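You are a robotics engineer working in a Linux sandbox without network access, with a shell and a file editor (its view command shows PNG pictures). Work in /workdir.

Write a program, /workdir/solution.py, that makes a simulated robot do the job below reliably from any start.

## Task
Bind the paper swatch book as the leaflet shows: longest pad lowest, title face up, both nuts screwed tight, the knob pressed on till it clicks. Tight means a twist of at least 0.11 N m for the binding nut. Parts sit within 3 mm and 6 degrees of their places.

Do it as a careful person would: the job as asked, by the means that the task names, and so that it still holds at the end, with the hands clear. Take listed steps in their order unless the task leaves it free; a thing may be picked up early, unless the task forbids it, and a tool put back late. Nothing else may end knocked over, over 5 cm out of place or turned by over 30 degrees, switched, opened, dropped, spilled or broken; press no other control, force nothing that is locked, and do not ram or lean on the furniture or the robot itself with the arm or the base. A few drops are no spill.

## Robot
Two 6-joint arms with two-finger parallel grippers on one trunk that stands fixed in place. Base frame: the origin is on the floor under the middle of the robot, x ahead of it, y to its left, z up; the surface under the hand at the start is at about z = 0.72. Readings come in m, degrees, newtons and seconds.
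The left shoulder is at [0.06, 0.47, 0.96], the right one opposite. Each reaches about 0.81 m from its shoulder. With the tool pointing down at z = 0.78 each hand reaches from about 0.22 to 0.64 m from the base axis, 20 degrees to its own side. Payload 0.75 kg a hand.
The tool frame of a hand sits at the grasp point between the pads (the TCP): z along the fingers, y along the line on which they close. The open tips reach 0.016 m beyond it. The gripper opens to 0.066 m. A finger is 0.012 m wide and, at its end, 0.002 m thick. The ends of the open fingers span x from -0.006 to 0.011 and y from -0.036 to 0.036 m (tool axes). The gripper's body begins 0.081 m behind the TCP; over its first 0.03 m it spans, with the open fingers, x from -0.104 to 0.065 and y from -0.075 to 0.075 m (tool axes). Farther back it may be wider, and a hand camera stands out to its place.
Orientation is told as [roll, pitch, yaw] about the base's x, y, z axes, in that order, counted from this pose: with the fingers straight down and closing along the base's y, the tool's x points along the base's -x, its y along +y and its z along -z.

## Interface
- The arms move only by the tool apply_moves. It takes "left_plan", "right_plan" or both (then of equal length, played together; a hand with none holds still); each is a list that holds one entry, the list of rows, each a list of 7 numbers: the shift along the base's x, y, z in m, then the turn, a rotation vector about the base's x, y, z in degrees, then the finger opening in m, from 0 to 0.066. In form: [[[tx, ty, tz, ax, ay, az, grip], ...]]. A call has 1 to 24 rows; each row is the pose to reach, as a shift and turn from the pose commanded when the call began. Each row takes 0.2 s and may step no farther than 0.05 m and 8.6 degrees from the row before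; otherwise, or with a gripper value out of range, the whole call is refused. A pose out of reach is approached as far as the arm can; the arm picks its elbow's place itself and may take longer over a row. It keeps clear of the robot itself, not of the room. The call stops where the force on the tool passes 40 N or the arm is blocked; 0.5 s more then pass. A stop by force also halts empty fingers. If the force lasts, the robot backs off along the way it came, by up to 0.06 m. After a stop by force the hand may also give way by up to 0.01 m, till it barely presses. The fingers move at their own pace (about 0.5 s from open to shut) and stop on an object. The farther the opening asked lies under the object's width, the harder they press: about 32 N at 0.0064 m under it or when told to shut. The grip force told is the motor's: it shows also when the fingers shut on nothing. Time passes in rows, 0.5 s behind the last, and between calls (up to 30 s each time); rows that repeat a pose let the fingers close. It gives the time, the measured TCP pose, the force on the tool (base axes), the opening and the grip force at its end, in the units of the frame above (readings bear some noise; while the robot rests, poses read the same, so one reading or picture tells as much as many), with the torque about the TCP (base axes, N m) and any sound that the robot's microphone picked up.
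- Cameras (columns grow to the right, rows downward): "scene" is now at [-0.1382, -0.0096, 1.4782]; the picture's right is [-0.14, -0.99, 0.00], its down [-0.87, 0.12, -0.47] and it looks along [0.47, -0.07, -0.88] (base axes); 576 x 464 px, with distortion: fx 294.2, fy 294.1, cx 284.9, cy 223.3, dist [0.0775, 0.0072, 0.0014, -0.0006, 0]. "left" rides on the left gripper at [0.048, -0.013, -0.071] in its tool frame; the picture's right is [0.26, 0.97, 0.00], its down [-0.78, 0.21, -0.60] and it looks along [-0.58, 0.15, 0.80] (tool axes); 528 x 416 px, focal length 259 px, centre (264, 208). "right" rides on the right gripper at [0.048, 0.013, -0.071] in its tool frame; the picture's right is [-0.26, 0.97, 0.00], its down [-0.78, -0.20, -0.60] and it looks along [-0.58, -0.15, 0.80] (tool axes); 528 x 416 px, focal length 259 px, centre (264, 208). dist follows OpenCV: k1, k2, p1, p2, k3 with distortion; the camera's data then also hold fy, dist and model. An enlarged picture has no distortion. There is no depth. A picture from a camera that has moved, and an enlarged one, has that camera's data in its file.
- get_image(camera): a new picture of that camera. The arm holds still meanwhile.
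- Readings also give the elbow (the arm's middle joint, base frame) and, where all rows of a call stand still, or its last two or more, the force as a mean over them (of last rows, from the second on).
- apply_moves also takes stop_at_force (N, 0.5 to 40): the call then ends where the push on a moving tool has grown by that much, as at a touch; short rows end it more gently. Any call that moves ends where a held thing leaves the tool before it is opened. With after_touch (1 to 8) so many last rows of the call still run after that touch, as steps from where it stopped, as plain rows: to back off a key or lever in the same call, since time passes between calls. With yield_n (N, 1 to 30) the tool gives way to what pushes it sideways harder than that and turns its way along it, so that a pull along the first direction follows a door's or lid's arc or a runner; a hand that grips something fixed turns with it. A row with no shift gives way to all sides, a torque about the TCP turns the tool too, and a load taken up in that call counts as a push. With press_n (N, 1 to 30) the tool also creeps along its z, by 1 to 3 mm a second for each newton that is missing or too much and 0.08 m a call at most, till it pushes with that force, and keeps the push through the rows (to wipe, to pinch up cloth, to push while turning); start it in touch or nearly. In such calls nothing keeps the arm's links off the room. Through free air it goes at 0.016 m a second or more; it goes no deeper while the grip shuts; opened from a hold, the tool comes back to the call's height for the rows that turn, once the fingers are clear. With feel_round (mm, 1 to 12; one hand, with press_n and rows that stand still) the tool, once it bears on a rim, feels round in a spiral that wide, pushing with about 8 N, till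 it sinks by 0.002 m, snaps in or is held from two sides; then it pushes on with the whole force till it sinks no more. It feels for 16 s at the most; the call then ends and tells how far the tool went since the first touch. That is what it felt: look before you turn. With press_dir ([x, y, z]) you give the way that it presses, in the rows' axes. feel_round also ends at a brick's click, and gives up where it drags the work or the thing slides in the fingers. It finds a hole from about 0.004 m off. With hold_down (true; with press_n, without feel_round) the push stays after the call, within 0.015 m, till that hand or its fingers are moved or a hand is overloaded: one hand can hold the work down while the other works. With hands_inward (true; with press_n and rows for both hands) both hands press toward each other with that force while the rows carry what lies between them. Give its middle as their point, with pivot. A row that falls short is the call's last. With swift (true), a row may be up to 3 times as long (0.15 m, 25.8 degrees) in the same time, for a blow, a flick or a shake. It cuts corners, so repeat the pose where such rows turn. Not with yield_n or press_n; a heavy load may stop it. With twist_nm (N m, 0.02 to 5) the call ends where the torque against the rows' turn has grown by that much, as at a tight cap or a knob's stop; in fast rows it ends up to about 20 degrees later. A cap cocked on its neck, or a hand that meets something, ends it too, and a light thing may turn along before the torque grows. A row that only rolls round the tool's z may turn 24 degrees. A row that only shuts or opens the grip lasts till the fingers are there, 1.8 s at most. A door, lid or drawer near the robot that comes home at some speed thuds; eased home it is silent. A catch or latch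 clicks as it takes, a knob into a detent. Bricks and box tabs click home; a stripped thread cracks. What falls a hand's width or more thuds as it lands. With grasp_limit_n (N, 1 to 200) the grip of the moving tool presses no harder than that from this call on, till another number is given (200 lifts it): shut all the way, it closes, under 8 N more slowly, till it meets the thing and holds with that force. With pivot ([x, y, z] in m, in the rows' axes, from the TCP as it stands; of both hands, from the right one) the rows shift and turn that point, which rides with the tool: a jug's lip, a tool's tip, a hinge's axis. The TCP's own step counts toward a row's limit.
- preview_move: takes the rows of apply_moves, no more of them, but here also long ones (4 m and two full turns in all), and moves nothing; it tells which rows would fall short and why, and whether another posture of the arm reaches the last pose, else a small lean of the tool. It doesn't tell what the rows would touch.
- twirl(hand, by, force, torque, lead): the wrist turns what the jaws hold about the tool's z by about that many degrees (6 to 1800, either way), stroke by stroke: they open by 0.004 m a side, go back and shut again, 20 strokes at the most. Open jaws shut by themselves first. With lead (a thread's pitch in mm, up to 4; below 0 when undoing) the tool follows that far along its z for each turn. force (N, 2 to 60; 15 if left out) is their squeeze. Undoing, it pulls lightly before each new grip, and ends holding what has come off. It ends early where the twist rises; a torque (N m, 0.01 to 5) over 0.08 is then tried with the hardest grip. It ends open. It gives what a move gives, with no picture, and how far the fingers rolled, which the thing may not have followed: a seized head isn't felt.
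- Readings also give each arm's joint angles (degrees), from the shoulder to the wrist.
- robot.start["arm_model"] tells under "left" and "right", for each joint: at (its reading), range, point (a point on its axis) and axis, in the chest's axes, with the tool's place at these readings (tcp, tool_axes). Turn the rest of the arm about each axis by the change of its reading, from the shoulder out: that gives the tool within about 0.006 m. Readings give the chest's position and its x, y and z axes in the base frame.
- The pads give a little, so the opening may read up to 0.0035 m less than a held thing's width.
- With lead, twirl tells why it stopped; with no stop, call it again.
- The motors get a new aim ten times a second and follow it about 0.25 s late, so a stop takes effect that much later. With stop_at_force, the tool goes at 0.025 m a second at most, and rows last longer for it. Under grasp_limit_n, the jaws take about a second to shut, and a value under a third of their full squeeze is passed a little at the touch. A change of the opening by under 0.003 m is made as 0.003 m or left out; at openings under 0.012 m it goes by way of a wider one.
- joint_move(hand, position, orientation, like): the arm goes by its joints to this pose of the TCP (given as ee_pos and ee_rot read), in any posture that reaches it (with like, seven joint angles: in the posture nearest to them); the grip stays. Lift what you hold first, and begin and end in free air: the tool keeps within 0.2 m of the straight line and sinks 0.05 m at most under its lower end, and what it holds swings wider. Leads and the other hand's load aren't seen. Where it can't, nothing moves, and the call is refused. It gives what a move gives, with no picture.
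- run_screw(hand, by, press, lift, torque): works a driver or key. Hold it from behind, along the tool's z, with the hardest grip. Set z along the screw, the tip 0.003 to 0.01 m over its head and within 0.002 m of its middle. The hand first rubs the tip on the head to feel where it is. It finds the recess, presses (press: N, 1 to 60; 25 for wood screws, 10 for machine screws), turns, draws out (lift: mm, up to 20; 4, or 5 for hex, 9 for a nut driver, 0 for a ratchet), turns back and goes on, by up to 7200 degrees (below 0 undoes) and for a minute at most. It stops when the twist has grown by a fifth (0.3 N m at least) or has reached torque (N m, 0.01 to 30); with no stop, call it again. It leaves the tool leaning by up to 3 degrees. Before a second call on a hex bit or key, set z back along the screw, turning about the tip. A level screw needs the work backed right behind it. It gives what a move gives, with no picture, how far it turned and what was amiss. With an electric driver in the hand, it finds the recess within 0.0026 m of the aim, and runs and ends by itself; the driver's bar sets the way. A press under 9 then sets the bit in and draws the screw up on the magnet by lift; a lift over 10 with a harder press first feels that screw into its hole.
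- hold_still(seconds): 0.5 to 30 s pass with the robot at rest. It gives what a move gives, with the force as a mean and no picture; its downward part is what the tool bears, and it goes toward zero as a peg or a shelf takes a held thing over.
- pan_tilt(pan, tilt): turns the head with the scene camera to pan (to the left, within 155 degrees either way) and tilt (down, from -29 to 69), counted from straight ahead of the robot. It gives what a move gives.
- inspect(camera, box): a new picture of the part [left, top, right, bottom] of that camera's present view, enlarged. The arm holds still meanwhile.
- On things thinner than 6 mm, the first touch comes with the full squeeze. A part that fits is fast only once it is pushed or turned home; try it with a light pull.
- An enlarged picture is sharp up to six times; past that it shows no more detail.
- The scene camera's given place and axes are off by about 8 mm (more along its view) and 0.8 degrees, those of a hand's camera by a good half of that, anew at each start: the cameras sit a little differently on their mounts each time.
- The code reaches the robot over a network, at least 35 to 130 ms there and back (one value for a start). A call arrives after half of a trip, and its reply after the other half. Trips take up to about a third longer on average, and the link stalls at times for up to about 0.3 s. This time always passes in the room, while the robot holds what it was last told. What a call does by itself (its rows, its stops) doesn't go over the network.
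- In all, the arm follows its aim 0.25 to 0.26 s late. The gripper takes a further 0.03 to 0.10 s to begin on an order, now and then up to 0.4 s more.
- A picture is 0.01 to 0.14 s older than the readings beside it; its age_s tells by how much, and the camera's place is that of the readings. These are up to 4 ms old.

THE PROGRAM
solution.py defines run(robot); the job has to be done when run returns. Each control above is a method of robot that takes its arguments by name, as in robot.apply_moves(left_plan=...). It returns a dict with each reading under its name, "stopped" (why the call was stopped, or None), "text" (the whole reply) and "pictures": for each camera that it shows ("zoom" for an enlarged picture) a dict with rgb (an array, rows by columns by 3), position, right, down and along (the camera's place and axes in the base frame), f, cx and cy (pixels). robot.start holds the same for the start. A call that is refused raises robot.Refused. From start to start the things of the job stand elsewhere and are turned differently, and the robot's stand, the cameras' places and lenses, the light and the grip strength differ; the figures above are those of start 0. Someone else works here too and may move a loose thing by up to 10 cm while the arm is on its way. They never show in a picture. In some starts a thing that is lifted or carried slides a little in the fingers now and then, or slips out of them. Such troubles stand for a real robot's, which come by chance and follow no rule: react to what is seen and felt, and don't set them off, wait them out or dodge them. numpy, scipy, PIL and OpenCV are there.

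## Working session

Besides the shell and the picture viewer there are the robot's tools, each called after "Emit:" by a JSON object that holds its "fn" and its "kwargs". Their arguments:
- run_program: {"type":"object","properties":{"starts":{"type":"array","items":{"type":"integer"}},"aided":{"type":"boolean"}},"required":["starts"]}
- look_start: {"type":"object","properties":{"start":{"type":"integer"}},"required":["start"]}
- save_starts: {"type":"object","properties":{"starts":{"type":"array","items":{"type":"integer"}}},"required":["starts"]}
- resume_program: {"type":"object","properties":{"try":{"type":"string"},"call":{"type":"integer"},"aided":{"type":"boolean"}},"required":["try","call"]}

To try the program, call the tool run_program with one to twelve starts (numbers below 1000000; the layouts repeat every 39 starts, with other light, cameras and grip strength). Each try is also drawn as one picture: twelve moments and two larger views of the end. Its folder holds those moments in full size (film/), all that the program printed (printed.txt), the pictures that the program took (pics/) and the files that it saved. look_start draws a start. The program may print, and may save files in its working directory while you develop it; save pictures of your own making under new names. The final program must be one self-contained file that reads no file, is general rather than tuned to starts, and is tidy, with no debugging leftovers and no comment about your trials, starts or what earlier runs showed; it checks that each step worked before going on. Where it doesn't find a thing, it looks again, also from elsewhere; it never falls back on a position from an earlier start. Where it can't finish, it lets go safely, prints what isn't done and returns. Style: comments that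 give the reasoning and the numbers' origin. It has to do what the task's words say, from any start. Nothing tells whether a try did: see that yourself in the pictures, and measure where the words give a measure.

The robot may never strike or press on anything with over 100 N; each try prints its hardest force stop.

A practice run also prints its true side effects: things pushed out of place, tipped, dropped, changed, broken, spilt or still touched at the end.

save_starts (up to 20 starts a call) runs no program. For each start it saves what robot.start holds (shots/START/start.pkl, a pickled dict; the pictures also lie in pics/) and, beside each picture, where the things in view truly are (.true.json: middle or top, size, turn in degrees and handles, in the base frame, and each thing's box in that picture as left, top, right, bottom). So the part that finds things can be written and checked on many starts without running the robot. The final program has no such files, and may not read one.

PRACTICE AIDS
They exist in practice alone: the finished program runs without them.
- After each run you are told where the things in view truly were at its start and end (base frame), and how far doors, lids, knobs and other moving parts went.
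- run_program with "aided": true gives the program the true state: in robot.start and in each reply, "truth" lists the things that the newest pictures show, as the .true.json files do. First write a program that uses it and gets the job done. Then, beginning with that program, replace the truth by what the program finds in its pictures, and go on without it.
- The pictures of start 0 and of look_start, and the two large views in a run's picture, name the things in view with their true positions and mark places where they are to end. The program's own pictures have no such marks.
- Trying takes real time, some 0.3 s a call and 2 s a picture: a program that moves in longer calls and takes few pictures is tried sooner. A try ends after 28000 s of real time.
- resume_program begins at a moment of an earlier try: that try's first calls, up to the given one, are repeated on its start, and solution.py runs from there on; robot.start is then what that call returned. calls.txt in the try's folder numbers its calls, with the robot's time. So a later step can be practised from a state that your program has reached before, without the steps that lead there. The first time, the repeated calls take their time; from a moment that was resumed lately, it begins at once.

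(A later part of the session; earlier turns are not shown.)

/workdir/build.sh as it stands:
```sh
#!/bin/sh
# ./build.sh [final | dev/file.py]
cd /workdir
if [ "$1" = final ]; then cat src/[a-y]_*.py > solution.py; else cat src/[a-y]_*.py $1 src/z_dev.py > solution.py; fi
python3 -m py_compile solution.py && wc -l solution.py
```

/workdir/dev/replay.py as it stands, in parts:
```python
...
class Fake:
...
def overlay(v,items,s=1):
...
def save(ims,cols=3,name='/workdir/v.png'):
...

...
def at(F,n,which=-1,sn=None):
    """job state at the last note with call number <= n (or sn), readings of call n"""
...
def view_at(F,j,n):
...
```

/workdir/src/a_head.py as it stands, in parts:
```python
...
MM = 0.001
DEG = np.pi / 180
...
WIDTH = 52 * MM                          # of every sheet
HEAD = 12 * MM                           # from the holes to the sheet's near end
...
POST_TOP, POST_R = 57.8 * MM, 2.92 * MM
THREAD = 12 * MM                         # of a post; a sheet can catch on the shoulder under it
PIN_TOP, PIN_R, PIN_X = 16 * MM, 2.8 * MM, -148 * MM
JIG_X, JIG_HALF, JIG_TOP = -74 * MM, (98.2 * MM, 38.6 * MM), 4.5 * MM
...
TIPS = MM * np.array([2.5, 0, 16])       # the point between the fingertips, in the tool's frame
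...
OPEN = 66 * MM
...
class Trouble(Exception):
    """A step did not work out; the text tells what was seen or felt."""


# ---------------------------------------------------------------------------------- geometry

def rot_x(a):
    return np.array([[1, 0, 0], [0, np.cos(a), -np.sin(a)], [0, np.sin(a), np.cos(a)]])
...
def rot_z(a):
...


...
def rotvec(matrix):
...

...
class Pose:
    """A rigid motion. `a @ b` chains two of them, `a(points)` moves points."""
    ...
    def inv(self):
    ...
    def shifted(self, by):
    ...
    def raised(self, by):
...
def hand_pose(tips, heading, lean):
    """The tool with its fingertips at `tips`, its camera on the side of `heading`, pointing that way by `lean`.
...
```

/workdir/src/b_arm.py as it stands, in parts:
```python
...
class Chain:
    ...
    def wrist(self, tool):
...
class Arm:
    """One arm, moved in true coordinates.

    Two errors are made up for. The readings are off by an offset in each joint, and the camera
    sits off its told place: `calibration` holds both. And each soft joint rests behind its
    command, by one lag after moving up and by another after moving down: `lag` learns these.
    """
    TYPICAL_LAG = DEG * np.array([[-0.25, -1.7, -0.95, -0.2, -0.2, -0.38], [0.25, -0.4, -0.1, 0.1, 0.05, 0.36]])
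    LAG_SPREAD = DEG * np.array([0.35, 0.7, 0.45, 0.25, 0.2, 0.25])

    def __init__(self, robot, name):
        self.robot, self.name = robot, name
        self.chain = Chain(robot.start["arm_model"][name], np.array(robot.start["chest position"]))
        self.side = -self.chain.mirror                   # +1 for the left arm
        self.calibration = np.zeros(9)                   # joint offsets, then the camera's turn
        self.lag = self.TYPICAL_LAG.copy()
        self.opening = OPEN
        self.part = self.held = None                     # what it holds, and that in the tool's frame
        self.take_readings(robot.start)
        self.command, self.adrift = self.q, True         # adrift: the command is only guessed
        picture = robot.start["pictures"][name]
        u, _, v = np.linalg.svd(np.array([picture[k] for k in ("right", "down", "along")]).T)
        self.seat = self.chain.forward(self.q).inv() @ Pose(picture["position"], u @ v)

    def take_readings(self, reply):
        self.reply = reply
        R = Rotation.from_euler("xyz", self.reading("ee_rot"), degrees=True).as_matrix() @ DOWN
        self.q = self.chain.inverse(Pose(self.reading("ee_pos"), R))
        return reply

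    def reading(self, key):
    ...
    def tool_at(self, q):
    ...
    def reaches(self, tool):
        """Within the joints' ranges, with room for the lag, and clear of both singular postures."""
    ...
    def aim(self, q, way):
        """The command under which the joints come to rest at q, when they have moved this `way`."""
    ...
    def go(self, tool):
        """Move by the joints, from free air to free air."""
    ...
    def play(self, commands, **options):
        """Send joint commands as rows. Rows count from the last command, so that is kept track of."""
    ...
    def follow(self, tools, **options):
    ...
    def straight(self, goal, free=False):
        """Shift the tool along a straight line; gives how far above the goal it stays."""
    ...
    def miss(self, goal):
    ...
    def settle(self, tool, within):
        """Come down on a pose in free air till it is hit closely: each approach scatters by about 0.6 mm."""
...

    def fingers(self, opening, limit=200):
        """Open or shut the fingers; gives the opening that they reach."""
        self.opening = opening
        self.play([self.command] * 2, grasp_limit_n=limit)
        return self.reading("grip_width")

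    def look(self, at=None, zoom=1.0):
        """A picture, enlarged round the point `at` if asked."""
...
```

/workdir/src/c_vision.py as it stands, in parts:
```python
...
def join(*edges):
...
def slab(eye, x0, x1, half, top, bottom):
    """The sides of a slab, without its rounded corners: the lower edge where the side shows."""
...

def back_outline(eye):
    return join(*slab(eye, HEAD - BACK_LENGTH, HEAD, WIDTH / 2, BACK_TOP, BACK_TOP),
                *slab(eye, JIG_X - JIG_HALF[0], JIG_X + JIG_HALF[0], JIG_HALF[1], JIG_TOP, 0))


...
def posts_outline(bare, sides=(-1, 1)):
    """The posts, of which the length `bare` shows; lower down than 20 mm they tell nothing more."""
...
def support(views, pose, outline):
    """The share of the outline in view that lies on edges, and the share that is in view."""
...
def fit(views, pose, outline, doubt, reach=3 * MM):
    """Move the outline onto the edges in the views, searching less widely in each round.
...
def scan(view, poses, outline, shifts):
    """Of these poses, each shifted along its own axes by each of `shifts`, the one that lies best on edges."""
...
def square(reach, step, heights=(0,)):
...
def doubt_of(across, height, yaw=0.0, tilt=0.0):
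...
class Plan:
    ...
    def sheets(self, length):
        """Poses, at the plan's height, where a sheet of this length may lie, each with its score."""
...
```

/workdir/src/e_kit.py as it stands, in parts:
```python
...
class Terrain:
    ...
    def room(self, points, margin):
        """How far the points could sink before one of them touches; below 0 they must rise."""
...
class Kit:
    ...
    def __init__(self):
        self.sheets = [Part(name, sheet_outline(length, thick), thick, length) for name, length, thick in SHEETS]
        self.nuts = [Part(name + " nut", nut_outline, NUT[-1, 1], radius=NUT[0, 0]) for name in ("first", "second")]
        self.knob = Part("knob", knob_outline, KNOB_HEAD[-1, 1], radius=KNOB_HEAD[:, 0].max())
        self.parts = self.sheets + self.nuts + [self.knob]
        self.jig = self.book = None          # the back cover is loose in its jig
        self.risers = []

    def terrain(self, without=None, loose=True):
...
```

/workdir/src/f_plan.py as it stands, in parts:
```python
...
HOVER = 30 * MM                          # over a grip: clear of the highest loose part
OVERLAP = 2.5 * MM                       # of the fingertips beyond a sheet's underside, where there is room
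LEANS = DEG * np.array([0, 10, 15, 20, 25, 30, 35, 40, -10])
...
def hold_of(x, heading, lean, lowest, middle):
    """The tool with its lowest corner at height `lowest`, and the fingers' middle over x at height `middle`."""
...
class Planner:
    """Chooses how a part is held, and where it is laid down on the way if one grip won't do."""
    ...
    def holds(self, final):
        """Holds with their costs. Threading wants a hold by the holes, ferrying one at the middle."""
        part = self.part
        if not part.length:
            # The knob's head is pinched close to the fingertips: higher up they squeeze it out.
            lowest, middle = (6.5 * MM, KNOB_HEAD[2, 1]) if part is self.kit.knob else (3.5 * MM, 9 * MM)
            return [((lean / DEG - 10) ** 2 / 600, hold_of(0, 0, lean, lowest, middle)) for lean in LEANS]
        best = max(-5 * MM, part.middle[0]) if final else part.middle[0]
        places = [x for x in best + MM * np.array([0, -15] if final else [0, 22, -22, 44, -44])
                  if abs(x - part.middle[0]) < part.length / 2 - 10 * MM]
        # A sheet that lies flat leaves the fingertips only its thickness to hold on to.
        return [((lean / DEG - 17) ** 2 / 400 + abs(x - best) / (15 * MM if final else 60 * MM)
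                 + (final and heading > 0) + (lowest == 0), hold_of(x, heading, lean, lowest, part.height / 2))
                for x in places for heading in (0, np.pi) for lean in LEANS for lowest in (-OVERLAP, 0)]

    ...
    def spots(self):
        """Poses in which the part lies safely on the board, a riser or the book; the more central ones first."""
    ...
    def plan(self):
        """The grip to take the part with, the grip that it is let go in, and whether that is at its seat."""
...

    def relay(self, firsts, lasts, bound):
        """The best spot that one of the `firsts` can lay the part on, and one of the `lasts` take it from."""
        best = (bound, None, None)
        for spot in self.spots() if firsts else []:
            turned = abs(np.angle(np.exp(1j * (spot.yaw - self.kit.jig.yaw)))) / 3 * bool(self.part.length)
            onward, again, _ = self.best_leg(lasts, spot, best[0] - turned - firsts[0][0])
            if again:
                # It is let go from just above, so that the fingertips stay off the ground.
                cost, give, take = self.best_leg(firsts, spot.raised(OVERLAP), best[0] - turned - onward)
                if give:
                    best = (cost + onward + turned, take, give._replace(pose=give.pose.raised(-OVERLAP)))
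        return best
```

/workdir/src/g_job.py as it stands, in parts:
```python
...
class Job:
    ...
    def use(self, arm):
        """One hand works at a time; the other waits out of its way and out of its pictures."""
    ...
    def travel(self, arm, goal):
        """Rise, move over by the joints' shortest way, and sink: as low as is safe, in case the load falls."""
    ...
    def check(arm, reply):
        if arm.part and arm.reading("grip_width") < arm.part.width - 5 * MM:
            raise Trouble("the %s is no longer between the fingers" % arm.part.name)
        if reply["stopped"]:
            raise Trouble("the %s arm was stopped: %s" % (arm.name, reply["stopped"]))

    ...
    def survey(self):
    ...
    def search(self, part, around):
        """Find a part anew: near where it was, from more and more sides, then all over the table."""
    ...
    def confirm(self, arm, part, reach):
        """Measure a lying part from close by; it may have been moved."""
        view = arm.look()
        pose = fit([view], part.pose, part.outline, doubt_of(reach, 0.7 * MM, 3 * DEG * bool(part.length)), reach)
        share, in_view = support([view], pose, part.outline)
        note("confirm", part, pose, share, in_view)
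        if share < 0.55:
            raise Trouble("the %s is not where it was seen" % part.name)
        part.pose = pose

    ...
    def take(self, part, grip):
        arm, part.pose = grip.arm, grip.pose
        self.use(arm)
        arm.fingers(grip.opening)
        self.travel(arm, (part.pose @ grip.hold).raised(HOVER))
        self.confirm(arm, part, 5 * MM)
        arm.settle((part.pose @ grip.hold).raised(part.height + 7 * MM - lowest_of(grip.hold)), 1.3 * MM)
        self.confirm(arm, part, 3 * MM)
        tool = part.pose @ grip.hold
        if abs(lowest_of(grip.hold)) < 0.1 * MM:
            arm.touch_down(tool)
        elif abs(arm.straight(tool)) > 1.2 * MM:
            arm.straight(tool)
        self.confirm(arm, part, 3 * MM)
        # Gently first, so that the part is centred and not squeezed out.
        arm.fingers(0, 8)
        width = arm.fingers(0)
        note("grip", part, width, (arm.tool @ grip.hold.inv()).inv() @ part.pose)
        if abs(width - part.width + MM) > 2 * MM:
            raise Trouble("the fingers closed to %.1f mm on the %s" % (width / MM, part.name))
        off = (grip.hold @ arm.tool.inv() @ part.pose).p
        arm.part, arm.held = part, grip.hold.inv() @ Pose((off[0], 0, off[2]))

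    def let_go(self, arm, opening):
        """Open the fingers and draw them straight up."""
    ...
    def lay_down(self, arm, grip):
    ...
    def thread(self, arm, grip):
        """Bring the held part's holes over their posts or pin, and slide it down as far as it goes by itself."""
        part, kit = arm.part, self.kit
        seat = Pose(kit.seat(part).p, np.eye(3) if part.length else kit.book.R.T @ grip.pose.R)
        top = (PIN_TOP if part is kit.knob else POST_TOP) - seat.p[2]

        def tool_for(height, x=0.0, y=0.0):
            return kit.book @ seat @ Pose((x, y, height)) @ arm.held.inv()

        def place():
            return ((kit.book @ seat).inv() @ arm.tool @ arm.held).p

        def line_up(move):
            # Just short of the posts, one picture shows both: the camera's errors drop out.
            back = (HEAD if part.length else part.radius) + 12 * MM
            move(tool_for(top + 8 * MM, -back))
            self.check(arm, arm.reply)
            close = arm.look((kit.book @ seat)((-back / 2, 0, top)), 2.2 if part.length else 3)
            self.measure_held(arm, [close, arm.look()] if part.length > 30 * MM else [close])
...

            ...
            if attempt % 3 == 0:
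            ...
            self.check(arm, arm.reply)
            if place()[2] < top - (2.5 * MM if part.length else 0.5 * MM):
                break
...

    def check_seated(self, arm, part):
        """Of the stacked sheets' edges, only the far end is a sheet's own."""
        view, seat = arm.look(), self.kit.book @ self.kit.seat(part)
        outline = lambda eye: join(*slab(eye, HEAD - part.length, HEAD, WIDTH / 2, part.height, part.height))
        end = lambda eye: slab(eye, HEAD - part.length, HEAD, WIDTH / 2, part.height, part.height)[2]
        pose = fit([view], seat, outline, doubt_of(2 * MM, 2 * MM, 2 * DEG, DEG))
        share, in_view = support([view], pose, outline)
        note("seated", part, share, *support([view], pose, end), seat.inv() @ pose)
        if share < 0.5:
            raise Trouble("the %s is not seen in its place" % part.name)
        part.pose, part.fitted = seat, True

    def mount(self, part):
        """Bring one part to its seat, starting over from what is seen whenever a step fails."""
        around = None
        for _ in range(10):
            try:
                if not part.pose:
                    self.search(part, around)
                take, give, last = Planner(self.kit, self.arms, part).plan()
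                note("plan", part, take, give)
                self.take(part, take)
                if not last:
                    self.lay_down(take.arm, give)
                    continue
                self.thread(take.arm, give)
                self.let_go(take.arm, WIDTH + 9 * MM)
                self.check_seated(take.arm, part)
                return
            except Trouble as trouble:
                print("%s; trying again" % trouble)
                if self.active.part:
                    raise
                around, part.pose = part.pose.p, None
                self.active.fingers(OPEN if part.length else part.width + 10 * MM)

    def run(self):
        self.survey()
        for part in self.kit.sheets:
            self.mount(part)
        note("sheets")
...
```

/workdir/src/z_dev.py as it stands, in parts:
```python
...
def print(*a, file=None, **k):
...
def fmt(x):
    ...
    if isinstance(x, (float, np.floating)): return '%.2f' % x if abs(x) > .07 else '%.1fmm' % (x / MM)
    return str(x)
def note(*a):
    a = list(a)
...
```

View /workdir/v.png

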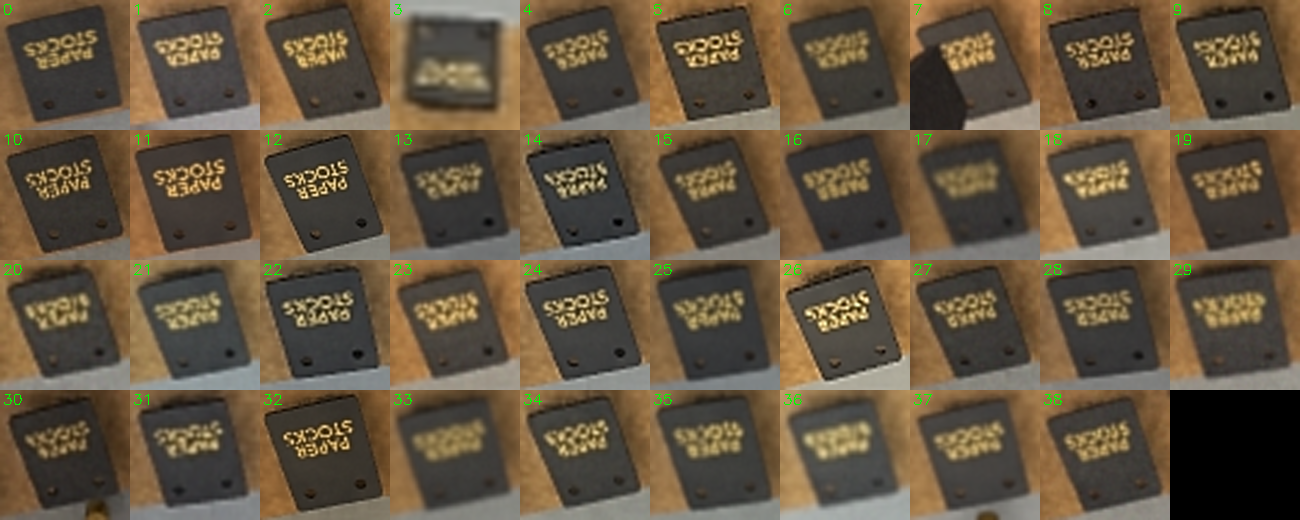

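```bash
cd /workdir && cat dev/t17.py; python3 - <<'EOF'
p='src/a_head.py'; s=open(p).read()
s=s.replace('''THREAD = 12 * MM                         # of a post; a sheet can catch on the shoulder under it
''','''SHOULDER = POST_TOP - 12.3 * MM          # where a post's thread ends; a sheet can catch on it
TIGHT = 0.11                             # N m, from the task
''')
s=s.replace('''    """A step did not work out; the text tells what was seen or felt."""
''','''    """A step did not work out; the text tells what was seen or felt."""


class Lost(Trouble):
    """The part in work is not where it was thought to be."""
''')
open(p,'w').write(s)

p='src/b_arm.py'; s=open(p).read()
s=s.replace('''    LAG_SPREAD = DEG * np.array([0.35, 0.7, 0.45, 0.25, 0.2, 0.25])
''','''    LAG_SPREAD = DEG * np.array([0.35, 0.7, 0.45, 0.25, 0.2, 0.25])
    STIFFNESS = 250                                      # N m per radian, of shoulder and elbow alike
''')
s=s.replace('''        self.take_readings(robot.start)
''','''        self.heard = ""
        self.take_readings(robot.start)
''')
s=s.replace('''        self.reply = reply
''','''        self.reply = reply
        self.heard += str(reply.get("heard", ""))
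''')
s=s.replace('''    def fingers(self, opening''','''    def push(self, forces):
        """Press straight down with each of these forces (N) in turn, for as long as the caller asks for more.

        A lower command alone would also push outward, so each joint is wound up by its own lever.
        """
        q = self.q
        levers = np.array([(self.tool(TIPS) - self.tool_at(q + nudge)(TIPS))[2] for nudge in 1e-5 * np.eye(6)]) / 1e-5
        for force in forces:
            yield self.play([self.aim(q, levers * (0, 1, 1, 0, 0, 0)) + force * levers / self.STIFFNESS] * 2)

    def fingers(self, opening''')
open(p,'w').write(s)

p='src/e_kit.py'; s=open(p).read()
s=s.replace('''        self.parts = self.sheets''','''        self.cover, self.strip = self.sheets[-2:]
        self.parts = self.sheets''')
open(p,'w').write(s)

p='src/f_plan.py'; s=open(p).read()
s=s.replace('''        # A sheet that lies flat leaves the fingertips only its thickness to hold on to.
''','''        # A sheet that lies flat leaves the fingertips only its thickness to hold on to. The cover's seat is
        # just under the posts' shoulder, so there the fingertips must not keep it as high.
        overlap = MM if final and part is self.kit.cover else OVERLAP
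''')
s=s.replace("for lowest in (-OVERLAP, 0)]","for lowest in (-overlap, 0)]")
s=s.replace('''    def relay(self''','''    def aside(self, arm):
        """A grip in which the arm can lay down what it holds, as near by as may be."""
        for spot in sorted(self.spots(), key=lambda spot: np.linalg.norm(spot.p - arm.tool.p)):
            grip = self.grip(arm, spot.raised(OVERLAP), arm.held.inv())
            if grip.cost < 1:
                return grip._replace(pose=grip.pose.raised(-OVERLAP))
        raise Trouble("no free spot to lay the %s on" % self.part.name)

    def strokes(self):
        """The arm, the hold and the turns about the post for the best stroke on a nut, clockwise.

        A far post is reached only by a leaning tool, and then the whole wrist has to swing round
        it. With the camera toward the shoulder, the last joint stays in the middle of its range.
        """
        seat, found = self.kit.book @ self.kit.seat(self.part), []
        for arm, lean in itertools.product(self.arms, LEANS):
            hold = hold_of(0, 0, -lean, 4 * MM, 9 * MM)
            middle = np.arctan2(*(arm.chain.shoulder - seat.p)[1::-1]) - seat.yaw

            def free(turn):
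                tool = seat @ Pose(R=rot_z(turn)) @ hold
                return (arm.reaches(tool) and arm.reaches(tool.raised(HOVER)) and np.linalg.norm(arm.chain.wrist(tool)) < 0.58
                        and self.terrain.room(tool(self.clouds[self.openings[1]]), 1.5 * MM) > 2 * MM)

            for usable, turns in itertools.groupby(middle + np.linspace(90, -90, 25) * DEG, free):
                turns = list(turns)
                found += [(turns[0] - turns[-1] - abs(lean), arm, hold, turns)] * usable
        if not found:
            raise Trouble("no way found to turn the %s" % self.part.name)
        return max(found, key=first)[1:]

    def relay(self''')
open(p,'w').write(s)

p='src/g_job.py'; s=open(p).read()
s=s.replace('''            raise Trouble("the %s is no longer between the fingers" % arm.part.name)''','''            part, arm.part = arm.part, None
            part.pose = arm.tool @ arm.held
            raise Lost("the %s is no longer between the fingers" % part.name)''')
s=s.replace('''        pose = fit([view], part.pose, part.outline, doubt_of(reach, 0.7 * MM, 3 * DEG * bool(part.length)), reach)
''','''        doubt = doubt_of(reach, 0.7 * MM, 3 * DEG * bool(part.length), 2 * DEG * (part.pose.tilt > DEG))
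        pose = fit([view], part.pose, part.outline, doubt, reach)
''')
s=s.replace('''raise Trouble("the %s is not where it was seen"''','''raise Lost("the %s is not where it was seen"''')
s=s.replace('''            raise Trouble("the fingers closed to''','''            raise Lost("the fingers closed to''')
s=s.replace('''np.eye(3) if part.length else kit.book.R.T @ grip.pose.R)''','''kit.book.R.T @ grip.pose.R)''')
s=s.replace('''(2.5 * MM if part.length else 0.5 * MM)''','''(2.5 * MM if part.length else 1.4 * MM)''')
s=s.replace('''2.2 if part.length else 3)''','''3 if part is kit.knob else 2.2)''')
i=s.index('    def check_seated')
s=s[:i]+'''    def check_seated(self, arm, part):
        """A sheet must lie flat on the one below, and not hang by its holes from the posts' shoulder."""
        view, seat = arm.look(), self.kit.book @ self.kit.seat(part)
        outline = top_outline(part.length, part.height)
        rise = SHOULDER - self.kit.seat(part).p[2]
        pose = fit([view], seat, outline, doubt_of(2 * MM, 2 * MM, 2 * DEG, 2 * DEG))
        share = support([view], pose, outline)[0]
        pitch = rotvec(seat.R.T @ pose.R)[1]
        note("seated", part, share, seat.inv() @ pose)
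        if share < 0.5:
            raise Lost("the %s is not seen in its place" % part.name)
        if part is not self.kit.strip and pitch < -2.4 * DEG:
            part.pose = pose
            raise Trouble("the %s hangs on the posts" % part.name)

    def screw(self, part):
        """Run a nut down its post stroke by stroke, and on till the fingers slip round it."""
        kit = self.kit
        arm, hold, turns = Planner(kit, self.arms, part).strokes()
        opening, views = part.width + 7 * MM, []

        def tools(turns, height):
            return [kit.book @ kit.seat(part) @ Pose((0, 0, height), rot_z(turn)) @ hold for turn in turns]

        # The nut is located from two sides, by the hand that turns it and in the postures that it turns it in.
        self.use(arm)
        arm.fingers(part.width + 20 * MM)
        expected = (kit.book @ kit.seat(part)).raised(6.5 * MM)
        for tool in tools((turns[:13][-1], turns[0]), 26 * MM):
            self.travel(arm, tool)
            views.append(arm.look(expected.p, 2.5))
        pose = fit(views, scan(views[1], [expected], nut_outline, square(6 * MM, 0.5 * MM)), nut_outline, doubt_of(2 * MM, 2 * MM))
        share = support(views, pose, nut_outline)[0]
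        note("nut", arm.name, share, expected.inv() @ pose, len(turns), np.arcsin(hold.R[2, 0]) / DEG)
        if share < 0.45:
            raise Lost("the %s is not seen on its post" % part.name)
        kit.book = kit.book.shifted((pose.p - expected.p) * (1, 1, 0))

        # The torque reading holds the joints' friction, which three strokes through the air tell.
        twists = []
        for _ in range(3):
            arm.follow(tools(turns, 26 * MM))
            twists.append(arm.reading("ft_torque")[2])
            arm.follow(tools(turns[::-1], 26 * MM))
        arm.fingers(opening)
        arm.settle(tools(turns, 20 * MM)[0], 1.3 * MM)
        arm.straight(tools(turns, MM)[0])
        # The nut has six turns to go. The full grip slips at about 0.006 N m for each newton, which is
        # tight and yet spares the thread.
        for _ in range(int(10 * 2 * np.pi / (turns[0] - turns[-1]))):
            if abs(arm.fingers(0) - part.width + MM) > 2 * MM:
                raise Lost("the fingers miss the %s on its post" % part.name)
            self.check(arm, arm.follow(tools(turns, 0)))
            twists.append(arm.reading("ft_torque")[2])
            last = np.array(twists[-3:]) - np.median(twists[:max(3, len(twists) - 3)])
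            note("stroke", last[-1], arm.miss(tools(turns, 0)[-1]) / MM, arm.reading("finger_force"))
            arm.fingers(opening)
            if last.min() > TIGHT / 2 and last.mean() > TIGHT:
                print("%s: tight, at %.2f N m" % (part.name, last.mean()))
                return
            self.check(arm, arm.follow(tools(turns[::-1], MM)))
        raise Trouble("the %s does not get tight" % part.name)

    def press_home(self, part):
        """Push the knob on with the fingertips, harder and harder till it clicks."""
        planner = Planner(self.kit, self.arms, part)
        part.pose = self.kit.book @ self.kit.seat(part).raised(1.5 * MM)      # it rests that high before the click
        grip = min((planner.grip(arm, part.pose, hand_pose((0, 0, part.height), 0, 0)) for arm in self.arms), key=first)
        arm, part.pose = grip.arm, grip.pose
        self.use(arm)
        arm.fingers(part.width + 14 * MM)
        self.travel(arm, (part.pose @ grip.hold).raised(15 * MM))
        self.confirm(arm, part, 5 * MM)
        arm.fingers(6 * MM)                                  # a little apart, they keep it upright
        arm.settle((part.pose @ grip.hold).raised(4 * MM), 0.9 * MM)
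        arm.straight((part.pose @ grip.hold).raised(-MM))
        pushes = arm.push(range(4, 40, 4))                   # the robot stops at 40 N
        while not self.clicked() and not arm.adrift and next(pushes, None):
            note("push", arm.miss(part.pose @ grip.hold) / MM, arm.reading("ft_force"))
        arm.straight(arm.tool.raised(HOVER))
        if not self.clicked():
            raise Trouble("the knob did not click")

    def clicked(self):
        return any(word in arm.heard for arm in self.arms for word in ("snap", "click"))

    def mount(self, part):
        """Bring one part to its seat and make it fast, going on from what is seen whenever a step fails."""
        around, set_on = None, False
        for _ in range(10):
            try:
                if not part.pose:
                    self.search(part, around)
                if not set_on:
                    take, give, last = Planner(self.kit, self.arms, part).plan()
                    note("plan", part, take, give)
                    self.take(part, take)
                    if not last:
                        self.lay_down(take.arm, give)
                        continue
                    take.arm.heard = ""
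                    self.thread(take.arm, give)
                    self.let_go(take.arm, min(give.opening, WIDTH + 9 * MM))
                    set_on = not part.length
                if part.length:
                    self.check_seated(take.arm, part)
                elif part is self.kit.knob:
                    self.press_home(part)
                else:
                    self.screw(part)
                part.pose, part.fitted = self.kit.book @ self.kit.seat(part), True
                note("fitted", part)
                return
            except Trouble as trouble:
                print("%s; trying again" % trouble)
                self.free_hand(part)
                if isinstance(trouble, Lost):
                    around, part.pose, set_on = part.pose.p, None, False
        raise Trouble("the %s could not be fitted" % part.name)

    def free_hand(self, part):
        """Lay down what the working hand holds, and open it."""
        arm = self.active
        if arm and arm.part:
            self.lay_down(arm, Planner(self.kit, self.arms, part).aside(arm))
        elif arm:
            arm.fingers(OPEN if part.length else part.width + 7 * MM)

    def run(self):
        try:
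            self.survey()
            for part in self.kit.parts:
                self.mount(part)
        except Trouble as trouble:
            print("Stopped: %s." % trouble)
        self.use(None)
        left = [part.name for part in self.kit.parts if not part.fitted]
        print("Not fitted: %s." % ", ".join(left) if left else "The swatch book is bound.")


def run(robot):
    Job(robot).run()
'''
open(p,'w').write(s)
p='src/c_vision.py'; s=open(p).read()
s=s.replace('''def back_outline(eye):''','''def top_outline(length, thick):
    """A sheet's upper edges alone: on the stack, its lower ones merge with the next sheet's."""
    return lambda eye: join(*slab(eye, HEAD - length, HEAD, WIDTH / 2, thick, thick))


def back_outline(eye):''')
open(p,'w').write(s)
p='src/z_dev.py'; s=open(p).read()
s=s.replace('''    return str(x)
''','''    return str(x).replace('  ', ' ')
''')
open(p,'w').write(s)
EOF
./build.sh
```

```text
exec(open('/workdir/dev/replay.py').read())
for d in('025_start11','025_start5','025_start20'):
    F=Fake(d); out=[]
    for n,name,_ in F.L[0]['notes']:
        if name!='seated': continue
        j=at(F,n,which=0); part=[p for p in j.kit.sheets if not p.fitted][0]; v=view_at(F,j,n)
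        seat=j.kit.book.raised(-.8*MM)@j.kit.seat(part)
        outline = lambda eye: join(*slab(eye, HEAD - part.length, HEAD, WIDTH / 2, part.height, part.height))
        res=[]
        for h in(0,4,8):
            hung=seat@Pose((0,0,h*MM),rot_y(-h*MM/max(part.length-HEAD,.04)))
            pose=fit([v],hung,outline,doubt_of(MM,.5*MM,1.5*DEG,.3*DEG),1.5*MM); res.append(support([v],pose,outline)[0])
        pose=fit([v],seat,outline,doubt_of(MM,2*MM,1.5*DEG,2*DEG),2*MM)
        print(n,part.name[:5],np.array(res),fmt(seat.inv()@pose),'%.2f'%support([v],pose,outline)[0])
1542 solution.py
```

```bash
cd /workdir && python3 - <<'EOF'
p='src/g_job.py'; s=open(p).read()
s=s.replace("doubt_of(2 * MM, 2 * MM, 2 * DEG, 2 * DEG))","doubt_of(MM, 2 * MM, 1.5 * DEG, 2 * DEG), 2 * MM)")
s=s.replace("        rise = SHOULDER - self.kit.seat(part).p[2]\n","")
open(p,'w').write(s)
EOF
./build.sh
```

```text
1541 solution.py
```

Emit:
{"fn": "run_program", "kwargs": {"starts": [10,0,11,22], "aided": true}}

```text
start 10: the program ran to its end; ended at 627 s after 478 calls; force stops 0; side effects: none; picture: runs/035_start10/film.png
truly, at the start (base frame, m): swatch pad middle [0.341, 0.047, 0.741], turned -90.0 degrees; swatch pad middle [0.337, -0.309, 0.741], turned -90.0 degrees; swatch pad middle [0.333, -0.485, 0.741], turned -90.0 degrees; swatch pad middle [0.329, 0.135, 0.741], turned -90.0 degrees; swatch pad middle [0.325, -0.041, 0.741], turned -90.0 degrees; swatch pad middle [0.321, -0.397, 0.741], turned -90.0 degrees; swatch pad middle [0.503, 0.135, 0.741], turned -90.0 degrees; swatch pad middle [0.507, -0.041, 0.741], turned -90.0 degrees; swatch pad middle [0.511, -0.397, 0.741], turned -90.0 degrees; front cover middle [0.516, -0.309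, 0.74], turned -90.0 degrees; spine strip middle [0.52, 0.047, 0.74], turned -90.0 degrees; binding nut middle [0.614, -0.121, 0.726], turned -66.0 degrees; binding nut middle [0.591, -0.067, 0.726], turned -107.0 degrees; pull knob middle [0.513, -0.54, 0.737], turned -42.0 degrees; posted back cover middle [0.39, -0.175, 0.758], turned -90.0 degrees; swatch kit board middle [0.41, -0.175, 0.729], turned -90.0 degrees
truly, at the end (base frame, m): swatch pad middle [0.406, -0.176, 0.737], turned -89.0 degrees; swatch pad middle [0.41, -0.174, 0.741], turned -90.0 degrees; swatch pad middle [0.414, -0.175, 0.745], turned -90.0 degrees; swatch pad middle [0.418, -0.175, 0.749], turned -90.0 degrees; swatch pad middle [0.422, -0.176, 0.752], turned -89.0 degrees; swatch pad middle [0.426, -0.175, 0.756], turned -89.0 degrees; swatch pad middle [0.43, -0.175, 0.76], turned -89.0 degrees; swatch pad middle [0.434, -0.174, 0.764], turned -89.0 degrees; swatch pad middle [0.437, -0.174, 0.768], turned -91.0 degrees; front cover middle [0.443, -0.174, 0.772], turned -91.0 degrees; spine strip middle [0.464, -0.174, 0.775], turned -90.0 degrees; binding nut middle [0.614, -0.121, 0.726], turned -66.0 degrees; binding nut middle [0.591, -0.067, 0.726], turned -107.0 degrees; posted back cover middle [0.391, -0.174, 0.758], turned -90.0 degrees; swatch kit board middle [0.41, -0.175, 0.729], turned -90.0 degrees
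truly, parts that move: embossing roller carrier plate slides from 0 (shut) to 250 (open) mm: 0 at the start, 0 to 0 on the way, 0 at the end
no way found to bring the first nut to its place; trying again
no way found to bring the first nut to its place; trying again
no way found to bring the first nut to its place; trying again
no way found to bring the first nut to its place; trying again
no way found to bring the first nut to its place; trying again
no way found to bring the first nut to its place; trying again
no way found to bring the first nut to its place; trying again
no way found to bring the first nut to its place; trying again
no way found to bring the first nut to its place; trying again
no way found to bring the first nut to its place; trying again
Stopped: the first nut could not be fitted.
Not fitted: first nut, second nut, knob.
cpu 36

start 0: the program ran to its end; ended at 820 s after 610 calls; force stops 0; side effects: none; picture: runs/035_start0/film.png
truly, at the start (base frame, m): swatch pad middle [0.341, 0.097, 0.741], turned -90.0 degrees; swatch pad middle [0.337, -0.259, 0.741], turned -90.0 degrees; swatch pad middle [0.333, -0.435, 0.741], turned -90.0 degrees; swatch pad middle [0.329, 0.185, 0.741], turned -90.0 degrees; swatch pad middle [0.325, 0.009, 0.741], turned -90.0 degrees; swatch pad middle [0.321, -0.347, 0.741], turned -90.0 degrees; swatch pad middle [0.503, 0.185, 0.741], turned -90.0 degrees; swatch pad middle [0.507, 0.009, 0.741], turned -90.0 degrees; swatch pad middle [0.511, -0.347, 0.741], turned -90.0 degrees; front cover middle [0.516, -0.259, 0.74], turned -90.0 degrees; spine strip middle [0.52, 0.097, 0.74], turned -90.0 degrees; binding nut middle [0.431, -0.296, 0.735], turned -164.0 degrees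; binding nut middle [0.579, -0.422, 0.726], turned 31.0 degrees; pull knob middle [0.478, -0.491, 0.737], turned -32.0 degrees; posted back cover middle [0.39, -0.125, 0.758], turned -90.0 degrees; swatch kit board middle [0.41, -0.125, 0.729], turned -90.0 degrees
truly, at the end (base frame, m): swatch pad middle [0.405, -0.125, 0.737], turned -90.0 degrees; swatch pad middle [0.408, -0.125, 0.741], turned -90.0 degrees; swatch pad middle [0.413, -0.124, 0.745], turned -91.0 degrees; swatch pad middle [0.417, -0.124, 0.749], turned -91.0 degrees; swatch pad middle [0.421, -0.124, 0.752], turned -91.0 degrees; swatch pad middle [0.425, -0.124, 0.756], turned -91.0 degrees; swatch pad middle [0.428, -0.125, 0.76], turned -90.0 degrees; swatch pad middle [0.433, -0.125, 0.764], turned -90.0 degrees; swatch pad middle [0.437, -0.124, 0.768], turned -92.0 degrees; front cover middle [0.442, -0.124, 0.772], turned -92.0 degrees; spine strip middle [0.464, -0.125, 0.775], turned -90.0 degrees; binding nut middle [0.464, -0.11, 0.789], turned -15.0 degrees; binding nut middle [0.579, -0.422, 0.726], turned 31.0 degrees; pull knob middle [0.478, -0.491, 0.737], turned -32.0 degrees; swatch kit board middle [0.41, -0.125, 0.729], turned -90.0 degrees; posted back cover middle [0.39, -0.125, 0.758], turned -90.0 degrees
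truly, parts that move: embossing roller carrier plate slides from 0 (shut) to 250 (open) mm: 0 at the start, 0 to 0 on the way, 0 at the end
the place for the 86 mm pad is not seen; trying again
:
  File "solution.py", line 1539, in run
    try: body()
         ~~~~^^
  File "solution.py", line 1538, in <lambda>
    LOG = Logger(robot); body = lambda: _run(LOG)
                                        ~~~~^^^^^
  File "solution.py", line 1462, in run
    Job(robot).run()
    ~~~~~~~~~~~~~~^^
  File "solution.py", line 1453, in run
    self.mount(part)
    ~~~~~~~~~~^^^^^^
  File "solution.py", line 1430, in mount
    self.screw(part)
    ~~~~~~~~~~^^^^^^
  File "solution.py", line 1339, in screw
    arm, hold, turns = Planner(kit, self.arms, part).strokes()
                       ~~~~~~~~~~~~~~~~~~~~~~~~~~~~~~~~~~~~~^^
  File "solution.py", line 1063, in strokes
    found += [(turns[0] - turns[-1] - abs(lean), arm, hold, turns)] * usable
             ~~~~~~~~~~~~~~~~~~~~~~~~~~~~~~~~~~~~~~~~~~~~~~~~~~~~~~~^~~~~~~~
TypeError: can't multiply sequence by non-int of type 'numpy.bool'

cpu 45

start 11: the program ran to its end; ended at 734 s after 574 calls; force stops 0; side effects: none; picture: runs/035_start11/film.png
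truly, at the start (base frame, m): swatch pad middle [0.341, 0.047, 0.741], turned -90.0 degrees; swatch pad middle [0.337, -0.309, 0.741], turned -90.0 degrees; swatch pad middle [0.333, -0.485, 0.741], turned -90.0 degrees; swatch pad middle [0.329, 0.135, 0.741], turned -90.0 degrees; swatch pad middle [0.325, -0.041, 0.741], turned -90.0 degrees; swatch pad middle [0.321, -0.397, 0.741], turned -90.0 degrees; swatch pad middle [0.503, 0.135, 0.741], turned -90.0 degrees; swatch pad middle [0.507, -0.041, 0.741], turned -90.0 degrees; swatch pad middle [0.511, -0.397, 0.741], turned -90.0 degrees; front cover middle [0.516, -0.309, 0.74], turned -90.0 degrees; spine strip middle [0.52, 0.047, 0.74], turned -90.0 degrees; binding nut middle [0.483, 0.026, 0.735], turned 30.0 degrees; binding nut middle [0.584, -0.072, 0.726], turned -131.0 degrees; pull knob middle [0.483, -0.525, 0.737], turned 120.0 degrees; posted back cover middle [0.39, -0.175, 0.758], turned -90.0 degrees; swatch kit board middle [0.41, -0.175, 0.729], turned -90.0 degrees
truly, at the end (base frame, m): swatch pad middle [0.406, -0.176, 0.737], turned -89.0 degrees; swatch pad middle [0.41, -0.177, 0.741], turned -89.0 degrees; swatch pad middle [0.414, -0.177, 0.745], turned -88.0 degrees; swatch pad middle [0.418, -0.177, 0.749], turned -89.0 degrees; swatch pad middle [0.422, -0.176, 0.752], turned -89.0 degrees; swatch pad middle [0.426, -0.176, 0.756], turned -89.0 degrees; swatch pad middle [0.43, -0.175, 0.76], turned -89.0 degrees; swatch pad middle [0.433, -0.176, 0.764], turned -89.0 degrees; swatch pad middle [0.438, -0.176, 0.768], turned -88.0 degrees; front cover middle [0.443, -0.176, 0.772], turned -88.0 degrees; spine strip middle [0.465, -0.175, 0.775], turned -89.0 degrees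; binding nut middle [0.483, 0.026, 0.735], turned 30.0 degrees; binding nut middle [0.465, -0.16, 0.789], turned 161.0 degrees; pull knob middle [0.483, -0.525, 0.737], turned 120.0 degrees; swatch kit board middle [0.41, -0.175, 0.729], turned -90.0 degrees; posted back cover middle [0.391, -0.175, 0.758], turned -90.0 degrees
:
  File "solution.py", line 1539, in run
    try: body()
         ~~~~^^
  File "solution.py", line 1538, in <lambda>
    LOG = Logger(robot); body = lambda: _run(LOG)
                                        ~~~~^^^^^
  File "solution.py", line 1462, in run
    Job(robot).run()
    ~~~~~~~~~~~~~~^^
  File "solution.py", line 1453, in run
    self.mount(part)
    ~~~~~~~~~~^^^^^^
  File "solution.py", line 1430, in mount
    self.screw(part)
    ~~~~~~~~~~^^^^^^
  File "solution.py", line 1339, in screw
    arm, hold, turns = Planner(kit, self.arms, part).strokes()
                       ~~~~~~~~~~~~~~~~~~~~~~~~~~~~~~~~~~~~~^^
  File "solution.py", line 1063, in strokes
    found += [(turns[0] - turns[-1] - abs(lean), arm, hold, turns)] * usable
             ~~~~~~~~~~~~~~~~~~~~~~~~~~~~~~~~~~~~~~~~~~~~~~~~~~~~~~~^~~~~~~~
TypeError: can't multiply sequence by non-int of type 'numpy.bool'

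cpu 35

start 22: the program ran to its end; ended at 775 s after 535 calls; force stops 0; side effects: sb nut1 is still touched; picture: runs/035_start22/film.png
truly, at the start (base frame, m): swatch pad middle [0.391, 0.097, 0.741], turned -90.0 degrees; swatch pad middle [0.387, -0.259, 0.741], turned -90.0 degrees; swatch pad middle [0.383, -0.435, 0.741], turned -90.0 degrees; swatch pad middle [0.379, 0.185, 0.741], turned -90.0 degrees; swatch pad middle [0.375, 0.009, 0.741], turned -90.0 degrees; swatch pad middle [0.371, -0.347, 0.741], turned -90.0 degrees; swatch pad middle [0.553, 0.185, 0.741], turned -90.0 degrees; swatch pad middle [0.557, 0.009, 0.741], turned -90.0 degrees; swatch pad middle [0.561, -0.347, 0.741], turned -90.0 degrees; front cover middle [0.566, -0.259, 0.74], turned -90.0 degrees; spine strip middle [0.57, 0.097, 0.74], turned -90.0 degrees; binding nut middle [0.679, -0.139, 0.726], turned -37.0 degrees; binding nut middle [0.539, -0.193, 0.735], turned 44.0 degrees; pull knob middle [0.49, -0.485, 0.737], turned -112.0 degrees; posted back cover middle [0.44, -0.125, 0.758], turned -90.0 degrees; swatch kit board middle [0.46, -0.125, 0.729], turned -90.0 degrees
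truly, at the end (base frame, m): swatch pad middle [0.236, -0.377, 0.897], turned -135.0 degrees; swatch pad middle [0.238, -0.379, 0.902], turned -135.0 degrees; swatch pad middle [0.239, -0.383, 0.906], turned -135.0 degrees; swatch pad middle [0.243, -0.384, 0.911], turned -136.0 degrees; swatch pad middle [0.244, -0.387, 0.915], turned -136.0 degrees; swatch pad middle [0.246, -0.39, 0.92], turned -136.0 degrees; swatch pad middle [0.248, -0.392, 0.924], turned -136.0 degrees; swatch pad middle [0.25, -0.395, 0.929], turned -136.0 degrees; swatch pad middle [0.252, -0.397, 0.933], turned -136.0 degrees; front cover middle [0.254, -0.401, 0.937], turned -136.0 degrees; spine strip middle [0.269, -0.416, 0.944], turned -136.0 degrees; binding nut middle [0.278, -0.406, 0.959], turned 60.0 degrees; pull knob middle [0.49, -0.485, 0.737], turned -112.0 degrees; posted back cover middle [0.222, -0.365, 0.915], turned -136.0 degrees; swatch kit board middle [0.46, -0.125, 0.729], turned -90.0 degrees
truly, parts that move: embossing roller carrier plate slides from 0 (shut) to 250 (open) mm: 0 at the start, 0 to 0 on the way, 0 at the end
the 118 mm pad is not where it was seen; trying again
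the place for the first nut is not seen; trying again
Stopped: no free spot to lay the first nut on.
Not fitted: first nut, second nut, knob.
cpu 57
```

```bash
cd /workdir && for s in 0 11 22; do echo == $s; grep -A40 "plan first" runs/035_start$s/notes.txt | grep -v "^ \|confirm" | head -22 | cut -c1-150; done; grep -B3 -A3 "86 mm pad is not" runs/035_start0/notes.txt | cut -c1-150; grep -B3 -A3 "118 mm pad is not" runs/035_start22/notes.txt | cut -c1-150; grep -h "seated front\|down front" runs/035*/notes.txt
```

```text
== 0
576 plan first  r(430,-293,728 y-180|x1 h0 l10 lo3.5 o30 c0.0) r(462,-106,779 y-30|x1 h0 l10 lo3.5 o30 c0.0)
588 grip first  14.6mm [-2.7 0.0 2.1|-0.1 0.4 -0.2]
591 held first  [443.2 -95.2 793.4|1.1 1.4 -29.6] 0.76 [0.1 0.1 1.0|0.9 1.7 -0.1]
591 book first  [462.6 -120.2 727.7|-0.0 -0.0 0.4] 0.96 1.00
595 entered first  [0.6 0.2 2.8] [ 0.5 0.8 -0.8] [-3.9, -2.3, 9.9]
603 entered first  [-0.3 0.4 3.7] [ 0.5 2.7 -0.1] [-4.0, -2.9, 7.6]
608 entered first  [-1. -0.2 5.2] [-0.6 -0.8 -3.6] [-1.8, -3.5, 3.7]
>> 610 :
TypeError: can't multiply sequence by non-int of type 'numpy.bool'

>> 610 cpu 45
== 11
489 plan first  r(585,-76,724 y15|x2 h0 l25 lo3.5 o30 c0.7) r(466,-163,782 y-60|x2 h0 l25 lo3.5 o30 c0.0)
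501 grip first  14.9mm [-1.1 0.6 -0.0|0.2 0.0 0.0]
503 held first  [456.0 -142.3 802.1|9.2 14.9 -60.3] 0.62 [-2.8 0.0 4.4|0.3 16.5 -0.0]
503 book first  [466.9 -176.7 731.1|-0.0 -0.0 -0.5] 0.98 0.71
510 entered first  [-0.1 -0.9 3.3] [-0.5 1.4 2.6] [-5.1, -2.9, 9.7]
515 entered first  [-0.4 -0.3 4.5] [-0.8 1.  2.5] [-6.6, -4.8, 9.3]
518 entered first  [-1.1 0.2 4. ] [-0.8 0.7 2.5] [-6.7, -6.2, 11.6]
521 held first  [459.9 -146.8 794.6|-5.2 -9.8 -60.3] 0.71 [2.7 0.3 -0.9|0.7 -10.9 -0.0]
521 book first  [466.9 -176.9 730.3|-0.0 -0.0 -0.3] 0.92 0.99
526 entered first  [ 0.4 -0.2 3.6] [0.3 0.7 1.9] [-9.2, -9.2, 10.3]
529 entered first  [ 0.4 -0.2 4.5] [0.1 0.4 1.7] [-0.2, 0.8, 9.6]
534 entered first  [0. 1.1 5.4] [-0.6 2.5 1.6] [-0.7, 2.0, 10.0]
537 held first  [455.9 -144.2 797.1|4.0 7.8 -60.6] 0.69 [-2.0 -0.2 1.9|-0.4 8.2 0.0]
537 book first  [466.7 -176.7 730.5|-0.0 -0.0 -0.3] 0.98 0.65
542 entered first  [ 0.8 -0.  5.5] [1.9 1.2 2.5] [-9.2, -9.6, 12.3]
555 entered first  [-0.3 0.1 3.9] [-0.4 0.2 2.4] [-7.3, -7.0, 12.7]
562 entered first  [-0.7 -0.2 4.2] [-1.4 3.7 2.5] [-6.9, -6.3, 9.7]
565 held first  [459.5 -150.2 792.0|-7.9 -15.5 -60.0] 0.72 [4.9 0.8 -3.3|1.1 -16.5 0.1]
565 book first  [467.0 -176.5 730.4|-0.0 -0.0 -0.3] 0.93 0.85
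572 entered first  [ 1.1 -1.7 3.5] [ 1.4 0.1 -4. ] [-5.3, -5.8, 2.5]
>> 574 :
== 22
490 plan first  r(536,-197,732 y-30|x1 h0 l10 lo3.5 o30 c0.0) r(512,-113,784 y29|x1 h0 l10 lo3.5 o30 c0.0)
504 grip first  14.7mm [0.8 0.7 2.6|0.1 -0.1 -0.1]
506 held first  [496.0 -123.6 801.9|0.6 1.9 29.2] 0.79 [0.4 -0.3 4.1|1.0 1.8 -0.0]
506 book first  [512.2 -128.3 733.1|0.0 -0.0 -0.4] 0.99 1.00
516 entered first  [-0.8 -0.2 3.6] [ 0.3 -0.4 -0.4] [-11.1, -8.8, 8.2]
526 entered first  [-0. -0.6 4.5] [2.4 0.3 4.3] [-7.7, -6.7, 12.2]
531 entered first  [-0.5 -0.1 4.4] [0.7 0.2 4. ] [-11.0, -9.9, 12.5]
534 held first  [504.9 -119.6 812.7|1.0 -3.6 29.7] 0.87 [0.5 -0.1 2.0|-0.0 -1.5 -0.0]
534 book first  [509.1 -130.2 734.6|0.0 -0.0 0.3] 0.14 0.09
>> 534 the place for the first nut is not seen; trying again
>> 534 Stopped: no free spot to lay the first nut on.
>> 535 Not fitted: first nut, second nut, knob.
>> 535 cpu 57
425 grip 86 mm  50.9mm [-1.3 -1.8 -0.2|-0.3 0.1 0.2]
428 held 86 mm  [441.0 -119.0 795.8|0.7 0.0 0.7] 0.95 [0.0 0.4 -0.2|-0.1 0.2 0.5]
428 book 86 mm  [462.4 -121.5 727.2|-0.0 -0.0 0.4] 0.84 0.37
>> 428 the place for the 86 mm pad is not seen; trying again
430 held 86 mm  [421.2 -134.4 781.9|0.1 0.1 -45.0] 0.95 [0.0 0.0 0.1|0.1 0.0 -0.0]
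436 plan 86 mm  r(421,-134,760 y-45|x-5 h0 l15 lo0.0 o66 c0.0) r(462,-122,764 y0|x-5 h0 l15 lo0.0 o66 c0.0)
439 confirm 86 mm  [420.5 -134.0 762.2|-0.0 -0.0 -44.6] 0.98 1.00
169 held 118 mm [385.6 -85.0 769.8|-0.4 0.3 134.8] 0.98 [-0.9 0.3 -0.2|-0.1 0.5 -0.1]
177 plan 118 mm r(386,-84,750 y135|x-4 h0 l15 lo-2.5 o66 c0.0) r(512,-129,754 y-1|x-4 h0 l15 lo-2.5 o66 c0.0)
183 confirm 118 mm [384.4 -85.2 751.4|0.0 -0.0 134.7] 0.54 1.00
>> 183 the 118 mm pad is not where it was seen; trying again
189 plan 118 mm r(387,-87,751 y135|x-4 h0 l15 lo-2.5 o66 c0.0) r(512,-129,754 y-1|x-4 h0 l15 lo-2.5 o66 c0.0)
195 confirm 118 mm [387.5 -89.6 750.8|0.0 -0.0 134.7] 0.89 1.00
199 confirm 118 mm [387.8 -89.5 750.8|0.0 -0.0 134.7] 0.82 1.00
526 down front  [0.2 0.3 1.2] 0 [-1.8, -0.8, 5.9]
529 seated front  1.00 [0.4 0.3 0.1|0.1 -0.5 -1.5]
420 down front  [ 0.9 -0.4 3. ] 2.1mm [-4.2, -3.4, 3.3]
423 seated front  0.97 [1.0 -0.1 -0.5|-0.2 0.0 -0.1]
426 down front  [0.5 0.5 1.9] 1.5mm [-4.5, -5.2, 5.5]
429 seated front  1.00 [0.5 0.6 -0.1|-0.1 -0.2 0.9]
445 down front  [-0.4 -0.5 3.7] 2.7mm [-0.5, -2.1, 2.4]
448 seated front  0.94 [-0.2 -0.7 0.6|0.2 -0.6 0.0]
```

```bash
cd /workdir && cat > dev/t20.py <<'EOF'
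exec(open('/workdir/dev/replay.py').read())
ims=[]
for d in('035_start0','035_start11','035_start22'):
    F=Fake(d)
    for n,name,st in F.L[0]['notes']:
        if name!='book' or max(a['part'] or 0 for a in st['arms'])<11: continue
        j=at(F,n); arm=j.active; v=view_at(F,j,n); T=F.L[n]['reply']['truth']; pose=arm.tool@arm.held
        t=[t for t in T if t['name']=='binding nut' and t['centre'][2]>.77][0]; s=[t for t in T if t['name']=='spine strip']
        rel=j.kit.book.inv()@pose
        print(d[4:],n,'est centre-strip',(rel((0,0,.0065))-(0,0,.0456))/MM,'tilt %.1f'%(pose.tilt/DEG),'true',s and (np.array(t['centre'])-s[0]['centre'])/MM,t['tilt'])
        ims.append(overlay(v,[(pose,nut_outline),(j.kit.book,posts_outline(.011))]))
save(ims[:6],3)
EOF
python3 dev/t20.py
```

```text
start0 591 est centre-strip [-18.95  25.65  26.28] tilt 1.8 true [-19.  25.  26.] 0
start11 503 est centre-strip [-9.48 34.41 31.78] tilt 16.8 true [-9. 30. 27.] 0
start11 521 est centre-strip [-7.84 30.85 24.33] tilt 10.6 true [-8. 29. 23.] 16
start11 537 est centre-strip [-10.75  31.85  27.63] tilt 8.3 true [-10.  29.  23.] 5
start11 565 est centre-strip [-8.38 28.04 22.08] tilt 16.6 true [-10.  28.  22.] 5
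start22 506 est centre-strip [-15.99   4.41  29.66] tilt 2.0 true [-16.   4.  25.] 0
start22 534 est centre-strip [-7.77  8.47 40.41] tilt 3.7 true [-1. 13. 15.] 7
```

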